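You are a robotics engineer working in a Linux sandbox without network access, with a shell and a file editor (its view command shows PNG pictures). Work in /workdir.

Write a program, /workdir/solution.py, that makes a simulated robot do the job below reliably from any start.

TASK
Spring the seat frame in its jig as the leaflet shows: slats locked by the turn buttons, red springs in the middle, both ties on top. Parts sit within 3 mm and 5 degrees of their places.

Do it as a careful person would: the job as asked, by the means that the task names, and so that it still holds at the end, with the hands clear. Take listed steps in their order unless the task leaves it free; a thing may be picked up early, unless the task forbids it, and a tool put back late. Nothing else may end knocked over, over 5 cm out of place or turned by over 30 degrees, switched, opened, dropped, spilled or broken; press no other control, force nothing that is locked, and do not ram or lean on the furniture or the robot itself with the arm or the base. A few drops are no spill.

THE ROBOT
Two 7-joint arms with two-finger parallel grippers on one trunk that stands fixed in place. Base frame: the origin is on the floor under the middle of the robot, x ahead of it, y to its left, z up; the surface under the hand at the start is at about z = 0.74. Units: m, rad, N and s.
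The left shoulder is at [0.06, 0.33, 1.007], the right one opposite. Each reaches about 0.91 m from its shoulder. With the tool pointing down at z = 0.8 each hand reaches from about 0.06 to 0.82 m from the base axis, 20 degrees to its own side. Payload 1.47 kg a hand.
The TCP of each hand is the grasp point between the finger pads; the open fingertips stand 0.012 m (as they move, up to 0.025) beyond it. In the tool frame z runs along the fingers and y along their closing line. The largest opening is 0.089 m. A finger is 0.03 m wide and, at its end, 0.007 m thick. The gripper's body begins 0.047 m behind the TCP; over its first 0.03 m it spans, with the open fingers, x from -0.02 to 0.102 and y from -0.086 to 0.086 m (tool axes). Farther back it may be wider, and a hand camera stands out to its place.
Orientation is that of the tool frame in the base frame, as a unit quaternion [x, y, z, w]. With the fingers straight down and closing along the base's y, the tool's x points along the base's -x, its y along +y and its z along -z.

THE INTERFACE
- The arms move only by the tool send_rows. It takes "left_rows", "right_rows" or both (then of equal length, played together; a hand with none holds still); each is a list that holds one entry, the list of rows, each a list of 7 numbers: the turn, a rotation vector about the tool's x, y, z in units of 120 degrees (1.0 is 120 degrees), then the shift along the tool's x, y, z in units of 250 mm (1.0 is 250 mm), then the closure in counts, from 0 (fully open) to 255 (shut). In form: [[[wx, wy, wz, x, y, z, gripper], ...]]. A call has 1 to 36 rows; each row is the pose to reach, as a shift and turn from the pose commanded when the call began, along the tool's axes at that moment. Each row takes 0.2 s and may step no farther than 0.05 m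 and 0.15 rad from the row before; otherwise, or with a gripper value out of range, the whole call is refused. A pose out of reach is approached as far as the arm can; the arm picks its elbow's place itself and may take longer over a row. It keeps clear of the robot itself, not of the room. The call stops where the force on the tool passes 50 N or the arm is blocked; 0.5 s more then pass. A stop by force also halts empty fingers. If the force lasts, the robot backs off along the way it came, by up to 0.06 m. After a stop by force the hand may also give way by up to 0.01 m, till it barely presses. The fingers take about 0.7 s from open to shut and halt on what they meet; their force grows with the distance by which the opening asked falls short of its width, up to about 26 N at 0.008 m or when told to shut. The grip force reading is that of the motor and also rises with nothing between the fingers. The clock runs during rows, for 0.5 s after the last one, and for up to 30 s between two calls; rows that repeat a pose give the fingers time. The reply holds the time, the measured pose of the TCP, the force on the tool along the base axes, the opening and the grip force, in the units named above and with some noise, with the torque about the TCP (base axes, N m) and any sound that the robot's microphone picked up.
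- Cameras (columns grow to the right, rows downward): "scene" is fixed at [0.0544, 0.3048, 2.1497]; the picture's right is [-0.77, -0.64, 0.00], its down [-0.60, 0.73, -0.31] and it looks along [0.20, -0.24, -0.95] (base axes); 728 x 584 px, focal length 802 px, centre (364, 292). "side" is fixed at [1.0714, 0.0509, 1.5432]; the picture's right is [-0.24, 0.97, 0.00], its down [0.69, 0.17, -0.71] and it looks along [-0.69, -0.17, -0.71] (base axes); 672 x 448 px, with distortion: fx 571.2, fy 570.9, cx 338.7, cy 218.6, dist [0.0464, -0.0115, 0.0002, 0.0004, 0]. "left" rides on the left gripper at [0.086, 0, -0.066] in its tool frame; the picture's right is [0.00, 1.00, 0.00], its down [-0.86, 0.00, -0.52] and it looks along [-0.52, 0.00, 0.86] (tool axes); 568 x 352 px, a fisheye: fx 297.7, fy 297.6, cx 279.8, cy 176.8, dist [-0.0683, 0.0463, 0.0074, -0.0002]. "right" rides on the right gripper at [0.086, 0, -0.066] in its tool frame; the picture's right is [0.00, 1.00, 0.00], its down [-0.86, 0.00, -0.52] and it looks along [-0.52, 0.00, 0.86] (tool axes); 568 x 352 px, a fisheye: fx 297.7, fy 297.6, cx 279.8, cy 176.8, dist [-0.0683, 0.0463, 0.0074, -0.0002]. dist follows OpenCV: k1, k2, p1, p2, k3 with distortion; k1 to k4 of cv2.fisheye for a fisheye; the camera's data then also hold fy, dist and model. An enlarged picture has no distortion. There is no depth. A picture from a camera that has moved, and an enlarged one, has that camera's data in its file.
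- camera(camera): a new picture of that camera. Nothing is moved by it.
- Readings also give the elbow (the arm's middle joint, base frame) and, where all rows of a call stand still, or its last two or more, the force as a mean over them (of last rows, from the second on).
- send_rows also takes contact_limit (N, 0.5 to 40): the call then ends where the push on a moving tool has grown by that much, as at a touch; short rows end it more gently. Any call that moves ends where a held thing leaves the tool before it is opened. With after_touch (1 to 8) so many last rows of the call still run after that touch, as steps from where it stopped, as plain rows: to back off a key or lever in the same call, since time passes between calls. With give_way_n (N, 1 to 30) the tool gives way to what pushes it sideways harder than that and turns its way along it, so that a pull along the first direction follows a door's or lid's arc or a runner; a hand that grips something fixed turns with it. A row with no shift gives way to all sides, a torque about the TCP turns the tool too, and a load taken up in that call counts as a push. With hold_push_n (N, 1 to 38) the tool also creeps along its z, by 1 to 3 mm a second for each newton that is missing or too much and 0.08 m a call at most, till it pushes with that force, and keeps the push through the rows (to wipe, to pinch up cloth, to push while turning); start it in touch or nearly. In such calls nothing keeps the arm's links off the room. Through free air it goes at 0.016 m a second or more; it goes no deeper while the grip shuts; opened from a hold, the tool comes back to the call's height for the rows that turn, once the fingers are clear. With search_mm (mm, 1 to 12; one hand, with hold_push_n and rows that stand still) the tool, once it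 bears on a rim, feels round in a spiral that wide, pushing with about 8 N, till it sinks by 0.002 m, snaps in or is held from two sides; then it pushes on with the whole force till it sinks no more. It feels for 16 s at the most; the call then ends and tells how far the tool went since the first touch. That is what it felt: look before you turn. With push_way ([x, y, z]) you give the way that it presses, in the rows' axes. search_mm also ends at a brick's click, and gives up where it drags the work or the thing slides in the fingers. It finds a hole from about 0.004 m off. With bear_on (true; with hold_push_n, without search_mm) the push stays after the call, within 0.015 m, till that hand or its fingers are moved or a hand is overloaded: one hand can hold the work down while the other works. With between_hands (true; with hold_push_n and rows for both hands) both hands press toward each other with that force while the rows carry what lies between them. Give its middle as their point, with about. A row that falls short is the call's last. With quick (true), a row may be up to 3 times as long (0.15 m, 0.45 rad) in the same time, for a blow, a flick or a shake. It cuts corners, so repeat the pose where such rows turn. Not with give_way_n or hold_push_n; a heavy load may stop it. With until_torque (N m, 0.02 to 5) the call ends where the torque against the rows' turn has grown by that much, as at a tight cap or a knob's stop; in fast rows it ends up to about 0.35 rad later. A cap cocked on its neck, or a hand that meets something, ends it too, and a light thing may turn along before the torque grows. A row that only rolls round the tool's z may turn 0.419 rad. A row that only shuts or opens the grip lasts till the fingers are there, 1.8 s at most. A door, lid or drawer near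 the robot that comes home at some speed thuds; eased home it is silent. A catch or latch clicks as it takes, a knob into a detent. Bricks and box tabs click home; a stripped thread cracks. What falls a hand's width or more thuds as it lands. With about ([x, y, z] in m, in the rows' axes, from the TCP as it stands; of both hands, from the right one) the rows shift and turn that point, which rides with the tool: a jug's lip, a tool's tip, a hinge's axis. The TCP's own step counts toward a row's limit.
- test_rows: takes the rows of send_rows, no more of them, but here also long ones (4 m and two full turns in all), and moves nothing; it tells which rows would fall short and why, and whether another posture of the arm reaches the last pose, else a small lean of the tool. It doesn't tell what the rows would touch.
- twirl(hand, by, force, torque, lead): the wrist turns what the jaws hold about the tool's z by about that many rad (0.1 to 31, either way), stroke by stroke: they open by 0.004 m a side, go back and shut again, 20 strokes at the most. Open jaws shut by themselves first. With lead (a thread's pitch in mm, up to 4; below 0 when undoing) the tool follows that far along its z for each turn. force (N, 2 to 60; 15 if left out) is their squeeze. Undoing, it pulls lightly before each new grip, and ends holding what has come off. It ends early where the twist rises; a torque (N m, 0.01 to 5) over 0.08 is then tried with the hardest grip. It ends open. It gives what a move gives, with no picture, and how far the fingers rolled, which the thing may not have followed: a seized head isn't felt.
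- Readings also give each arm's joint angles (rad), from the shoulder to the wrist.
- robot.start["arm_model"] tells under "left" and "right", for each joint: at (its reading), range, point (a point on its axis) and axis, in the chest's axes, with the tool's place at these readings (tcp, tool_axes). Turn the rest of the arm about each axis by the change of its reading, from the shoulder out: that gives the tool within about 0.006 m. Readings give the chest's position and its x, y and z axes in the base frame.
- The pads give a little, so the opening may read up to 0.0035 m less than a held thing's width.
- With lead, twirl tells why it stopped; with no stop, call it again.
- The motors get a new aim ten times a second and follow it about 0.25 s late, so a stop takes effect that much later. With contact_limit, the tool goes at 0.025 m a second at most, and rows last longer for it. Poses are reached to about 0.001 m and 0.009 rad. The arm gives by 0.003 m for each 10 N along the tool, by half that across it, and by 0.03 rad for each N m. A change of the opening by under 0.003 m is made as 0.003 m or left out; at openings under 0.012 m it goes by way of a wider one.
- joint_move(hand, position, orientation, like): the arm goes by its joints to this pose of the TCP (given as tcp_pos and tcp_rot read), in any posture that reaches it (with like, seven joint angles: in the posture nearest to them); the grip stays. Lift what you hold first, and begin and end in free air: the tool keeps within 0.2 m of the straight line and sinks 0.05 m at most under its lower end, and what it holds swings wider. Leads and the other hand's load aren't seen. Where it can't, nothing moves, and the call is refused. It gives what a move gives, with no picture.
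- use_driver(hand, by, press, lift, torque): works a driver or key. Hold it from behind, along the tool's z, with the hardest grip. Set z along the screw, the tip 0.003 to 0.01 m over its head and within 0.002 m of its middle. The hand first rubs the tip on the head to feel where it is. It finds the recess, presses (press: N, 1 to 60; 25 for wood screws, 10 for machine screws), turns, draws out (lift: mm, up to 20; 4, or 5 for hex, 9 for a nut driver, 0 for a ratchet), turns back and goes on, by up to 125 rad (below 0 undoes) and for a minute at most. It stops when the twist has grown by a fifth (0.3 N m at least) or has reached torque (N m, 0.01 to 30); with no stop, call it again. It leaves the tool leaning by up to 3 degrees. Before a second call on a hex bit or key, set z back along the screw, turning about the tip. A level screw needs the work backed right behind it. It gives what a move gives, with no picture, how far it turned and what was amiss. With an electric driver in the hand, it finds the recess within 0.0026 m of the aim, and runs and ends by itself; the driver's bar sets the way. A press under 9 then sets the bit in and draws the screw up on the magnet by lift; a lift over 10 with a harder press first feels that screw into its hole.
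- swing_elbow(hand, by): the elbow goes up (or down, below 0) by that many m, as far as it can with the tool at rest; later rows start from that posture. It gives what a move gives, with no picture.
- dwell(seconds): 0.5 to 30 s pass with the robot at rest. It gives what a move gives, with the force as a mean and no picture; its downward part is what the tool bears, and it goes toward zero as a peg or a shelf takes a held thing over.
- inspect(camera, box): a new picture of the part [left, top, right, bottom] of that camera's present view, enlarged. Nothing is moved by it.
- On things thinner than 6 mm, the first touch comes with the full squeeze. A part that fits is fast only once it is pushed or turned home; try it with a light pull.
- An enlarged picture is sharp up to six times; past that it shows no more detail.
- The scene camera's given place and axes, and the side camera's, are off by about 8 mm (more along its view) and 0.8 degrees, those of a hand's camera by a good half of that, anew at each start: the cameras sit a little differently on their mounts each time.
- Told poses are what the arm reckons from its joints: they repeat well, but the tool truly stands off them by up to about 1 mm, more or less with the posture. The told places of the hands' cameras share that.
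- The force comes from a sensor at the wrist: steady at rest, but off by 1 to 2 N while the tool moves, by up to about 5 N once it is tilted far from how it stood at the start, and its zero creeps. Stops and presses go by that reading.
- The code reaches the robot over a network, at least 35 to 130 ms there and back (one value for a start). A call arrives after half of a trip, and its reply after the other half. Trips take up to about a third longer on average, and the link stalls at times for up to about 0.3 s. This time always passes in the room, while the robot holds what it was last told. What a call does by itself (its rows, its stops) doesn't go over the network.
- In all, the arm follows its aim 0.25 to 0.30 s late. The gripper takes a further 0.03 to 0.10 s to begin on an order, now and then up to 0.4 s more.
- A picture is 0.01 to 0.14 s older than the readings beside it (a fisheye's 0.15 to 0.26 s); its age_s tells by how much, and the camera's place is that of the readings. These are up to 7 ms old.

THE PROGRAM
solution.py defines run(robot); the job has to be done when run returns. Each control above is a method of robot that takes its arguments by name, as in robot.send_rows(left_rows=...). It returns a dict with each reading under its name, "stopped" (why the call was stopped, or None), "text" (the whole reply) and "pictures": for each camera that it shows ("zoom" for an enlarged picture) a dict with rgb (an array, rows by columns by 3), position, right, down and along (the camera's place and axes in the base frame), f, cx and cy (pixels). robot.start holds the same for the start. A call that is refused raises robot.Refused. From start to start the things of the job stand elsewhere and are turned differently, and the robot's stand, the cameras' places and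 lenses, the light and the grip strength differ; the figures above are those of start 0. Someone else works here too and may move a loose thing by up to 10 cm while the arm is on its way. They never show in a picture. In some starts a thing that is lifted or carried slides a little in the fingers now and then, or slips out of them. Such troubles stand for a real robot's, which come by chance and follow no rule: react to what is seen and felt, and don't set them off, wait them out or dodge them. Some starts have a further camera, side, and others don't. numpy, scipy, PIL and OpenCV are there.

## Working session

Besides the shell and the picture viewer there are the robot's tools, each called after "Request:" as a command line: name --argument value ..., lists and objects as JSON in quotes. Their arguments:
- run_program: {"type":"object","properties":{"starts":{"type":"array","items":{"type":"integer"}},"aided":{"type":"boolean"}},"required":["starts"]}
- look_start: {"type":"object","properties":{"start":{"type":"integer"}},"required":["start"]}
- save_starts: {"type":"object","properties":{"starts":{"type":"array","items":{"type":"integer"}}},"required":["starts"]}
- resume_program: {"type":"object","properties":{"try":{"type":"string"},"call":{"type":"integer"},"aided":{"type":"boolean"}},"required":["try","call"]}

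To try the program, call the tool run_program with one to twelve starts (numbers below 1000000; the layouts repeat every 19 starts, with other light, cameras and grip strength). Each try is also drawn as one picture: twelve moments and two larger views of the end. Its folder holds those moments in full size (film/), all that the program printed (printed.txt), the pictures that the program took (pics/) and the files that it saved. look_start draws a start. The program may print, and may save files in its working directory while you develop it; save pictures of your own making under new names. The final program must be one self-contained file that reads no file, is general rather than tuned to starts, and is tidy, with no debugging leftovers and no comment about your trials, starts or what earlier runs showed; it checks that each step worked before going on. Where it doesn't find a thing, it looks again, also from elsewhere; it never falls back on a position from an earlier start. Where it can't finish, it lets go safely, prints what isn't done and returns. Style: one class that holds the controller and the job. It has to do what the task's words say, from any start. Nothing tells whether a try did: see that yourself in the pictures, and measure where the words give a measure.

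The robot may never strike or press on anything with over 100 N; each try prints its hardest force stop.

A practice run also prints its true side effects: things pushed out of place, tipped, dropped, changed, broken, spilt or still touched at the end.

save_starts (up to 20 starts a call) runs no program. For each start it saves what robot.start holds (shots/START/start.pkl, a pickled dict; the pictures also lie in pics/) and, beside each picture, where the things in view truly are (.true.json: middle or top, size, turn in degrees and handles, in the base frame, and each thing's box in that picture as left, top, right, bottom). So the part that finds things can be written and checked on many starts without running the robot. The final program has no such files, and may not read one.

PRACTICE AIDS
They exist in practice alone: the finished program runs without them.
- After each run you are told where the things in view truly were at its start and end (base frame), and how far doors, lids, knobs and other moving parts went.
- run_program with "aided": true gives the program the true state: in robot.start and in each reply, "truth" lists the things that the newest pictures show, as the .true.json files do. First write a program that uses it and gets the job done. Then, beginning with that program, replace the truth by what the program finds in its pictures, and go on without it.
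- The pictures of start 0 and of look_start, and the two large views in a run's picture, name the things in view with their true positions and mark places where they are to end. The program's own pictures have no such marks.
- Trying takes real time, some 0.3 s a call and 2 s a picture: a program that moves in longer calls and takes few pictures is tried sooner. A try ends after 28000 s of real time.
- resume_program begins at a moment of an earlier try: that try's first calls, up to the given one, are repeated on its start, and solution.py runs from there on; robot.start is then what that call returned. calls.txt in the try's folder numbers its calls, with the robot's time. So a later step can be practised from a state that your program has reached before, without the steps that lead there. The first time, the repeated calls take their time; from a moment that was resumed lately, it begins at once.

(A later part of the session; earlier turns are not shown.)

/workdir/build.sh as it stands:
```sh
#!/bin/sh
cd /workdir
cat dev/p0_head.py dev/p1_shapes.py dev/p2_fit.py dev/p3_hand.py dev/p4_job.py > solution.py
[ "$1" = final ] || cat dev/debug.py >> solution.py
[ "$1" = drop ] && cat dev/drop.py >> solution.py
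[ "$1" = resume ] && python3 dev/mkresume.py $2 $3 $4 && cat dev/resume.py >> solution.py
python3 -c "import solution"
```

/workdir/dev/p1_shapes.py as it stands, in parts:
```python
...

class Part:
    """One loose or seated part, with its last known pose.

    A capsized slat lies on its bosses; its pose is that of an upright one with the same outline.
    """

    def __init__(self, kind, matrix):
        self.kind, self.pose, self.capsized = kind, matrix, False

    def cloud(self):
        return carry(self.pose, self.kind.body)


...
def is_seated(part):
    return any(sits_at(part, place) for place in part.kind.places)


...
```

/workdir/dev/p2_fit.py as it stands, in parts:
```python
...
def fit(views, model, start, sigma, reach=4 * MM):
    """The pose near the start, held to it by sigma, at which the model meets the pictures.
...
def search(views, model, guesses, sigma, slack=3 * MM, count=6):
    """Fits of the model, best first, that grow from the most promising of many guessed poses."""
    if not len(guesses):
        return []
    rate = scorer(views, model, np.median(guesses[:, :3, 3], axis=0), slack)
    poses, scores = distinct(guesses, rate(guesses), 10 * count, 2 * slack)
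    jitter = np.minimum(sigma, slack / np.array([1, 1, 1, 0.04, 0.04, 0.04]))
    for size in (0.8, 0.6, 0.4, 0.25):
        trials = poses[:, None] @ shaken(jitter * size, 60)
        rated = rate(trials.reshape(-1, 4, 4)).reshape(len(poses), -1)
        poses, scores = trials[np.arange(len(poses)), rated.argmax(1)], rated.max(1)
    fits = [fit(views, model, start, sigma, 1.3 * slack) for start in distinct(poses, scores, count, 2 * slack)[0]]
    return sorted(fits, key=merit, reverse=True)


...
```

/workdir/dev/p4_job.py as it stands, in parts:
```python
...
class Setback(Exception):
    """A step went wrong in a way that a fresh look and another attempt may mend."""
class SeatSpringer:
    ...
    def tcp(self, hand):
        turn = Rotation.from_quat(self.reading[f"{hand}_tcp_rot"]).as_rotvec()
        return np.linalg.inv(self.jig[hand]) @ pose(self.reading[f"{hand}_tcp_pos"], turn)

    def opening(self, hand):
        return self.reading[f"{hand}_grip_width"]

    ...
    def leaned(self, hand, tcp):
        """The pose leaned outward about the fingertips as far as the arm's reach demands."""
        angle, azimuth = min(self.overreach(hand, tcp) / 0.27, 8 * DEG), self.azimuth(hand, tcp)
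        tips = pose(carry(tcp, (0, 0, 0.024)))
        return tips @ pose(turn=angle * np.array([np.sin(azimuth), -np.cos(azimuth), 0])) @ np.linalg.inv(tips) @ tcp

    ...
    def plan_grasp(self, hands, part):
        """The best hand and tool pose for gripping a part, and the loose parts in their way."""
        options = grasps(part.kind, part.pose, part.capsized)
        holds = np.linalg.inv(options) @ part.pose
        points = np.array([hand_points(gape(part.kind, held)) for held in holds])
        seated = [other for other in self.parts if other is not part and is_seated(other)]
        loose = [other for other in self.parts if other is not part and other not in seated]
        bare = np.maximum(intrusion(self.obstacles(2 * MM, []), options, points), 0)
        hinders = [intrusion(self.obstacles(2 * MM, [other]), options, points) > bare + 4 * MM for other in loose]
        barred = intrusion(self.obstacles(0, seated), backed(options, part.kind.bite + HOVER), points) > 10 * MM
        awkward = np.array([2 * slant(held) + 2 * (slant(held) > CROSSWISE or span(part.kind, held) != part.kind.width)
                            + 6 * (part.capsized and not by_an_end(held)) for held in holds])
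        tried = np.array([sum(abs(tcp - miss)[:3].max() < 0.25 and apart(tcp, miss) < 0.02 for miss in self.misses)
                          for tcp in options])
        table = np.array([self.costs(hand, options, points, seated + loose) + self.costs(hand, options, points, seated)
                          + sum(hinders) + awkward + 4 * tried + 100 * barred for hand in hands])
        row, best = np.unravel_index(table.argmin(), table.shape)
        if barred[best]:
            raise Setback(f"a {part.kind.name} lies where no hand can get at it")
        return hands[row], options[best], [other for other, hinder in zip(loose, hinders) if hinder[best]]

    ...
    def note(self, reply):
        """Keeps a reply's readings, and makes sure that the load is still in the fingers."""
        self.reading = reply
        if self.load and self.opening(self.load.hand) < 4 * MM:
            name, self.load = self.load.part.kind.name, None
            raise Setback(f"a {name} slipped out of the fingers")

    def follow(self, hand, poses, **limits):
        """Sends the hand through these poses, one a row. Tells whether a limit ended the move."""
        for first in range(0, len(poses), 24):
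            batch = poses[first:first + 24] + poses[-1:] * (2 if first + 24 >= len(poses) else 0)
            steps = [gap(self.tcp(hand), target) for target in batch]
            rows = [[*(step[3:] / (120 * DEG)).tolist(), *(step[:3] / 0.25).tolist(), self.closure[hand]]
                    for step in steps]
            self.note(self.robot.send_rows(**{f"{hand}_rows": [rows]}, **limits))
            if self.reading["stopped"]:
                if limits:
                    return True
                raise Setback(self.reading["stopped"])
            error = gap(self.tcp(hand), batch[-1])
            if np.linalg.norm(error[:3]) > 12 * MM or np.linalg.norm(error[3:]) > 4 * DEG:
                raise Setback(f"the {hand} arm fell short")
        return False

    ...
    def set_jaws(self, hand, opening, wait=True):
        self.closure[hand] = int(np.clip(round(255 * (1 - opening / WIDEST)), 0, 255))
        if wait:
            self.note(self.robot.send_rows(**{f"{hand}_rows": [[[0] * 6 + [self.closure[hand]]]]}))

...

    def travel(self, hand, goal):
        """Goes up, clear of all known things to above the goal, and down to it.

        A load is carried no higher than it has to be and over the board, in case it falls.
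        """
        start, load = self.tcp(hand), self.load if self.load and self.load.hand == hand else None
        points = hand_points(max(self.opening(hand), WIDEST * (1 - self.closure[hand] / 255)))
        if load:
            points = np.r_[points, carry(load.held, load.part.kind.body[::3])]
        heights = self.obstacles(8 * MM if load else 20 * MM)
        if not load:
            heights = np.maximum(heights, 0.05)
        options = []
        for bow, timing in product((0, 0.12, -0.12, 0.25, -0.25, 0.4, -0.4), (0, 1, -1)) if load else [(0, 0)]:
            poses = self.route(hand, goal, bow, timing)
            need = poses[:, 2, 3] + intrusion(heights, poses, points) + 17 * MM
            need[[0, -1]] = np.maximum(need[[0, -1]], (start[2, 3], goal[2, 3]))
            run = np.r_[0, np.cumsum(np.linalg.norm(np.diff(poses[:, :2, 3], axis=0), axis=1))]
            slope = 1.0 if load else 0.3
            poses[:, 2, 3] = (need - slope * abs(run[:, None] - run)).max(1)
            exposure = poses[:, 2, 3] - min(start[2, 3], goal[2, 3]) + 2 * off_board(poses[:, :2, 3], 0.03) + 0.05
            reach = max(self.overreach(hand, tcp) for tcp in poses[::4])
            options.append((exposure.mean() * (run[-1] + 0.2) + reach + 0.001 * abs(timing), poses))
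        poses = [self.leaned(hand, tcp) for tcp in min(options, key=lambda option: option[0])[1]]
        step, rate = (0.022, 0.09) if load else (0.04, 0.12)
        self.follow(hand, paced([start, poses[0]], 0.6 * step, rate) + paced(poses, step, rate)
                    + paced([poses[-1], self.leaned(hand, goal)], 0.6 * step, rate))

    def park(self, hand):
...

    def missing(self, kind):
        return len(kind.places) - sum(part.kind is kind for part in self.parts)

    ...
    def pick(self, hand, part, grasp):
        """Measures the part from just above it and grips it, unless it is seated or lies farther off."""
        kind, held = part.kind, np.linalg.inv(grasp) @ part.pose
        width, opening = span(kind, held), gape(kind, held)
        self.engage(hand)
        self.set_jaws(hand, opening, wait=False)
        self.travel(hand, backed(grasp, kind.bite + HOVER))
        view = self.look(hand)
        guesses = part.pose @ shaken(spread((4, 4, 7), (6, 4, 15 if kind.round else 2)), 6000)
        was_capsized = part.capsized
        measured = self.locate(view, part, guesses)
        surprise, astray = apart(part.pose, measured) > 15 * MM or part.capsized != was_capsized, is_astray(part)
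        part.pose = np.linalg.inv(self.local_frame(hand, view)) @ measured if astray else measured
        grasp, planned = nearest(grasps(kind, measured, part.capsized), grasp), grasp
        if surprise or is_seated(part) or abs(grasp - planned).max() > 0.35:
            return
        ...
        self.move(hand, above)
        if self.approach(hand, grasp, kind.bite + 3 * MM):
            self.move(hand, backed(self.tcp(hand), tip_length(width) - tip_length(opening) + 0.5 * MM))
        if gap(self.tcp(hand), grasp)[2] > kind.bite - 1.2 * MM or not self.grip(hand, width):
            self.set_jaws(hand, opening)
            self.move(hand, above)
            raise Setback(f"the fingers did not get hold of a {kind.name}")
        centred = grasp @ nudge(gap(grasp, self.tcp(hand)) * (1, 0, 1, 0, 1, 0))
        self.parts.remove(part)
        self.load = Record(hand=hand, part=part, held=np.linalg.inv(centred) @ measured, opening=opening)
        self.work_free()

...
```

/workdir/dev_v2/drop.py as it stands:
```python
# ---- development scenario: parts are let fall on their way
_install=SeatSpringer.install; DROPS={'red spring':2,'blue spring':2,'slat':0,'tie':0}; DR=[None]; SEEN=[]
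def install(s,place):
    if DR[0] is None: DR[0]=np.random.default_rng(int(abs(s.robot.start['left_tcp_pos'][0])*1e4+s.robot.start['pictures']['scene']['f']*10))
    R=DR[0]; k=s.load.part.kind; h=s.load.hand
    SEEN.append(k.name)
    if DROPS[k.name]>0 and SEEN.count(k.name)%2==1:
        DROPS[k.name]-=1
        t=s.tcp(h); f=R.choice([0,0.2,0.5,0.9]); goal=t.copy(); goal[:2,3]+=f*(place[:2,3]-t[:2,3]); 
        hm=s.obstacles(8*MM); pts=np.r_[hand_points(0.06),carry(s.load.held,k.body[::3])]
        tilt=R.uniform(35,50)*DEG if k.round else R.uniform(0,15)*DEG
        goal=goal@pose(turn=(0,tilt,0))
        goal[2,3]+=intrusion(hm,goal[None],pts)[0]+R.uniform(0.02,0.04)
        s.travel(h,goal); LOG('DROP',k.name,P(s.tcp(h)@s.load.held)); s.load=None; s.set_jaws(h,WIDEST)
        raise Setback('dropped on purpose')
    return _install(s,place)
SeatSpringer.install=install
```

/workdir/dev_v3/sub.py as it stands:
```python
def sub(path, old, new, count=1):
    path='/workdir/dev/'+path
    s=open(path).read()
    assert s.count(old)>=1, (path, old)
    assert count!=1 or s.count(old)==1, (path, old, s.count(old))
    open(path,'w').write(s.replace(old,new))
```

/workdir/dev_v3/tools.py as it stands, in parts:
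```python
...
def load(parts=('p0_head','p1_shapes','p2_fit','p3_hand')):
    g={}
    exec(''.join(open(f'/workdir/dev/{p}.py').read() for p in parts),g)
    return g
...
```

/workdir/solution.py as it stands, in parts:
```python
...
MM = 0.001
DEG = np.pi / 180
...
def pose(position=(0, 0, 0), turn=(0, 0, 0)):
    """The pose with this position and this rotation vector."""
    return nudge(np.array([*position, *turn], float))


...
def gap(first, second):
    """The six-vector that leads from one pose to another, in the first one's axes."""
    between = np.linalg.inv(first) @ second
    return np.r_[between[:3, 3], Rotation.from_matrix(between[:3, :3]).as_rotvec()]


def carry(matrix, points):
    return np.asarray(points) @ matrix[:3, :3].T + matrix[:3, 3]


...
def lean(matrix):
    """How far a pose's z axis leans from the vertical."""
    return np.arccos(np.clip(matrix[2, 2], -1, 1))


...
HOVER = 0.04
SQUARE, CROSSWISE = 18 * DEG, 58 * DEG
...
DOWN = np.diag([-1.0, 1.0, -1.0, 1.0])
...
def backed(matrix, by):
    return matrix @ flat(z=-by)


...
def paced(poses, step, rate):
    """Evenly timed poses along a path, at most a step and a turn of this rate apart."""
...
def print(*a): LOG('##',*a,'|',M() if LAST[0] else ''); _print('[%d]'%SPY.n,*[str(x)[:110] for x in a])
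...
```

```bash
cd /workdir && python3 - <<'E'
import sys,re; sys.path.insert(0,'/workdir/dev')
from sub import sub
sub('p4_job.py','''        if self.load and self.opening(self.load.hand) < 4 * MM:
            name, self.load = self.load.part.kind.name, None
            raise Setback(f"a {name} slipped out of the fingers")

''','''        if self.load and self.opening(self.load.hand) < 4 * MM:
            lost, self.load = self.load, None
            self.set_jaws(lost.hand, lost.opening)
            raise Setback(f"a {lost.part.kind.name} slipped out of the fingers")

    def rows(self, hand, poses):
        """The arguments that send or test these poses for a hand."""
        steps = [gap(self.tcp(hand), target) for target in poses]
        return {f"{hand}_rows": [[[*(step[3:] / (120 * DEG)).tolist(), *(step[:3] / 0.25).tolist(), self.closure[hand]]
                                  for step in steps]]}

''')
sub('p4_job.py','''            steps = [gap(self.tcp(hand), target) for target in batch]
            rows = [[*(step[3:] / (120 * DEG)).tolist(), *(step[:3] / 0.25).tolist(), self.closure[hand]]
                    for step in steps]
            self.note(self.robot.send_rows(**{f"{hand}_rows": [rows]}, **limits))
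''','''            self.note(self.robot.send_rows(**self.rows(hand, batch), **limits))
''')
sub('p4_job.py','''    def travel(self, hand, goal):
''','''    def travel(self, hand, goal, rehearse=False):
''')
sub('p4_job.py','''        self.follow(hand, paced([start, poses[0]], 0.6 * step, rate) + paced(poses, step, rate)
                    + paced([poses[-1], self.leaned(hand, goal)], 0.6 * step, rate))
''','''        path = (paced([start, poses[0]], 0.6 * step, rate) + paced(poses, step, rate)
                + paced([poses[-1], self.leaned(hand, goal)], 0.6 * step, rate))
        if rehearse:
            outline = path[::-(len(path) // 36 + 1)][::-1]
            if "fall short" in self.robot.test_rows(**self.rows(hand, outline))["text"]:
                raise Setback(f"the {hand} arm can't come in aslant")
        self.follow(hand, path)
''')
sub('p4_job.py','''        self.travel(hand, backed(grasp, kind.bite + HOVER))
''','''        self.travel(hand, backed(grasp, kind.bite + HOVER), rehearse=lean(grasp @ DOWN) > SQUARE)
''')
sub('p2_fit.py','''    if not len(guesses):
        return []
''','''    if not views:
        return [fit(views, model, guesses[0], sigma)]
''')
E
./build.sh final && awk 'length>120{print FILENAME": "FNR}' solution.py; python3 -m pyflakes solution.py 2>&1 | head; python3 - <<'E'
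import re,ast
s=open('/workdir/solution.py').read()
t=ast.parse(s)
names=set()
for n in ast.walk(t):
    if isinstance(n,ast.FunctionDef): names.add(n.name)
for n in t.body:
    if isinstance(n,ast.Assign):
        for x in ast.walk(n.targets[0]):
            if isinstance(x,ast.Name): names.add(x.id)
print([n for n in names if len(re.findall(r'\b'+n+r'\b',s))<2], len(s.split('\n')))
E
```

```text
python3.13: No module named pyflakes
[] 1562
```

```bash
cd /workdir && python3 - <<'E'
import sys,re; sys.path.insert(0,'/workdir/dev')
from sub import sub
sub('p1_shapes.py','''class Part:
    """One loose or seated part, with its last known pose.

    A capsized slat lies on its bosses; its pose is that of an upright one with the same outline.
    """

    def __init__(self, kind, matrix):
        self.kind, self.pose, self.capsized = kind, matrix, False

    def cloud(self):
        return carry(self.pose, self.kind.body)
''','''def new_part(kind, matrix):
    """One loose or seated part, with its last known pose.

    A capsized slat lies on its bosses; its pose is that of an upright one with the same outline.
    """
    return Record(kind=kind, pose=matrix, capsized=False)


def cloud(part):
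    return carry(part.pose, part.kind.body)
''')
for f in ('p1_shapes.py','p4_job.py','mkresume.py','fake.py'):
    s=open('dev/'+f).read()
    s=re.sub(r'(\w+)\.cloud\(\)',r'cloud(\1)',s)
    s=re.sub(r'\bPart\(',r'new_part(',s)
    s=s.replace('self.parts.remove(part)','self.forget(part)')
    open('dev/'+f,'w').write(s)
sub('p4_job.py','other is not part and other not in seated]','other is not part and not is_seated(other)]')
sub('p4_job.py','''    def missing(self, kind):
''','''    def forget(self, part):
        self.parts = [other for other in self.parts if other is not part]

    def missing(self, kind):
''')
E
grep -n " in self.parts\b" dev/p4_job.py | grep -v "for " ; grep -n "\.index(\|\.remove(\| == kind\|kind ==\|not in \| in in_the\|in placers" dev/p[1-4]*.py; ./build.sh final; awk 'length>120{print FILENAME": "FNR}' solution.py; sed -n '/def fetch/,/def measure_load/p' solution.py
```

```text
dev/p1_shapes.py:117:              for x, y in product((-PIN_X, PIN_X), SLAT_Y) if y not in slats]
dev/p4_job.py:300:            raise Setback("the seat frame is not in sight")
dev/p4_job.py:359:                if part.kind.round == kind.round:
dev/p4_job.py:645:        able = [hand for hand in placers if self.reaches(hand, kind, part.pose)]
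dev/p4_job.py:648:        if self.load and self.load.hand in placers and slant(self.load.held) < SQUARE:
dev/p4_job.py:708:            self.calibrate(next(hand for hand in SIDE if hand not in self.mount))
    def fetch(self, hands, part):
        """Picks a part up, or else a loose one that has to make room for the hand."""
        hand, grasp, in_the_way = self.plan_grasp(hands, part)
        self.cramped = part if in_the_way else None
        if in_the_way:
            part = min(in_the_way, key=lambda other: (lean(other.pose) > SQUARE, -cloud(other)[:, 2].max()))
            hand, grasp, _ = self.plan_grasp(list(SIDE), part)
        self.misses.append(grasp)
        self.pick(hand, part, grasp)
        self.misses.pop()
        if self.load and part.capsized and by_an_end(self.load.held):
            self.turn_over()

    def pick(self, hand, part, grasp):
        """Measures the part from just above it and grips it, unless it is seated or lies farther off."""
        kind, held = part.kind, np.linalg.inv(grasp) @ part.pose
        width, opening = span(kind, held), gape(kind, held)
        self.engage(hand)
        self.set_jaws(hand, opening, wait=False)
        self.travel(hand, backed(grasp, kind.bite + HOVER), rehearse=lean(grasp @ DOWN) > SQUARE)
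        view = self.look(hand)
        guesses = part.pose @ shaken(spread((4, 4, 7), (6, 4, 15 if kind.round else 2)), 6000)
        was_capsized = part.capsized
        measured = self.locate(view, part, guesses)
        surprise, astray = apart(part.pose, measured) > 15 * MM or part.capsized != was_capsized, is_astray(part)
        part.pose = np.linalg.inv(self.local_frame(hand, view)) @ measured if astray else measured
        grasp, planned = nearest(grasps(kind, measured, part.capsized), grasp), grasp
        if surprise or is_seated(part) or abs(grasp - planned).max() > 0.35:
            return
        if astray and any(lies_over(part, other) for other in self.parts if other.kind.round):
            self.surveyed_for = None
        above = self.leaned(hand, backed(grasp, kind.bite + 0.025))
        self.move(hand, above)
        if self.approach(hand, grasp, kind.bite + 3 * MM):
            self.move(hand, backed(self.tcp(hand), tip_length(width) - tip_length(opening) + 0.5 * MM))
        if gap(self.tcp(hand), grasp)[2] > kind.bite - 1.2 * MM or not self.grip(hand, width):
            self.set_jaws(hand, opening)
            self.move(hand, above)
            raise Setback(f"the fingers did not get hold of a {kind.name}")
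        centred = grasp @ nudge(gap(grasp, self.tcp(hand)) * (1, 0, 1, 0, 1, 0))
        self.forget(part)
        self.load = Record(hand=hand, part=part, held=np.linalg.inv(centred) @ measured, opening=opening)
        self.work_free()

    def work_free(self):
        """Draws the load sideways from under any slat, button or coil that it would lift with it."""
        hand, kind = self.load.hand, self.load.part.kind
        body = carry(self.load.held, kind.body)
        eaves = [carry(part.pose, SLAT.body * (1, 1, 0)) if part.kind is SLAT else cloud(part)
                 for part in self.parts if part.kind is SLAT or kind.round]
        shifts = np.array(sorted(spots((-0.024, -0.024), (0.024, 0.024), 3 * MM), key=np.linalg.norm))
        poses = scattered(shifts, [raised(self.tcp(hand), 3 * MM)]).astype(float)
        caught = intrusion(height_map([SWEEPS, *eaves], 4 * MM), poses, body) > 0
        if caught[0] and not caught.all():
            bumps = np.maximum(intrusion(self.obstacles(0), poses, body), 0)
            self.approach(hand, poses[np.argmin(caught + bumps + np.linalg.norm(shifts, axis=1))], 0.03)

    def locate(self, view, part, guesses):
        """A part's pose in a hand's picture. The part is forgotten if it isn't near the guesses."""
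        kind = part.kind
        found = search([view], kind.close_model, guesses, kind.sigma, kind.slack, 4)[0]
        found = refit([view], kind.close_model, found.pose, kind.sigma, kind.pitch)
        if merit(found) < FAIR_MATCH:
            self.forget(part)
            raise Setback(f"a {kind.name} is not where it was expected")
        part.capsized = kind is SLAT and not shows_bosses(view, found.pose)
        return upright(kind, found.pose)

    def turn_over(self):
        """Lets a capsized slat hang from the hand, for the other hand to take it by its other face."""
        load, giver, taker = self.load, self.load.hand, other_hand(self.load.hand)

        def facing(hand, back, pitch):
            height = 1.04 if hand == giver else 1.04 - END_X
            return np.linalg.inv(self.jig[hand]) @ tool(0.45, SIDE[hand] * back, height, SIDE[hand] * np.pi / 2, pitch)

        self.travel(giver, facing(giver, 0.1, 0))
        self.parked.discard(taker)
        self.set_jaws(taker, load.opening, wait=False)
        self.travel(taker, facing(taker, 0.2, 0))
        try:
            self.move(giver, facing(giver, 0, np.pi / 2))
            self.move(taker, facing(taker, 0.085, np.pi / 2))
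            view = self.look(taker)
            hanging = np.linalg.inv(self.jig[taker]) @ self.jig[giver] @ self.tcp(giver) @ load.held
            guesses = hanging @ pose((0, 0, PLATE), (np.pi, 0, 0)) @ shaken(spread((4, 3, 8), (3, 6, 2)), 6000)
            found = search([view], slat_model(CONTRAST), guesses, SLAT.sigma, 2 * MM)[0]
            if merit(found) < FAIR_MATCH or not shows_bosses(view, found.pose):
                raise Setback("the other face of a slat can't be made out")
            grasp = nearest(tool_poses(SLAT, found.pose, grasp_offset(SLAT)), self.tcp(taker))
            self.settle(taker, backed(grasp, 0.025))
            if self.approach(taker, grasp, 0.012) or not self.grip(taker, SLAT.width):
                raise Setback("a slat could not be passed from hand to hand")
            load.hand, load.held, load.part.capsized = taker, np.linalg.inv(grasp) @ found.pose, False
        finally:
            empty = other_hand(load.hand)
            self.set_jaws(empty, load.opening)
            self.move(empty, facing(empty, 0.2, 0))
            self.move(load.hand, facing(load.hand, 0.1, 0))
        self.engage(taker)

    def measure_load(self, view):
```

```bash
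cd /workdir && ./build.sh final && cp solution.py dev/final_candidate1.py && tail -5 solution.py
```

```text
            print("The seat frame is sprung.")


def run(robot):
    SeatSpringer(robot).run()
```

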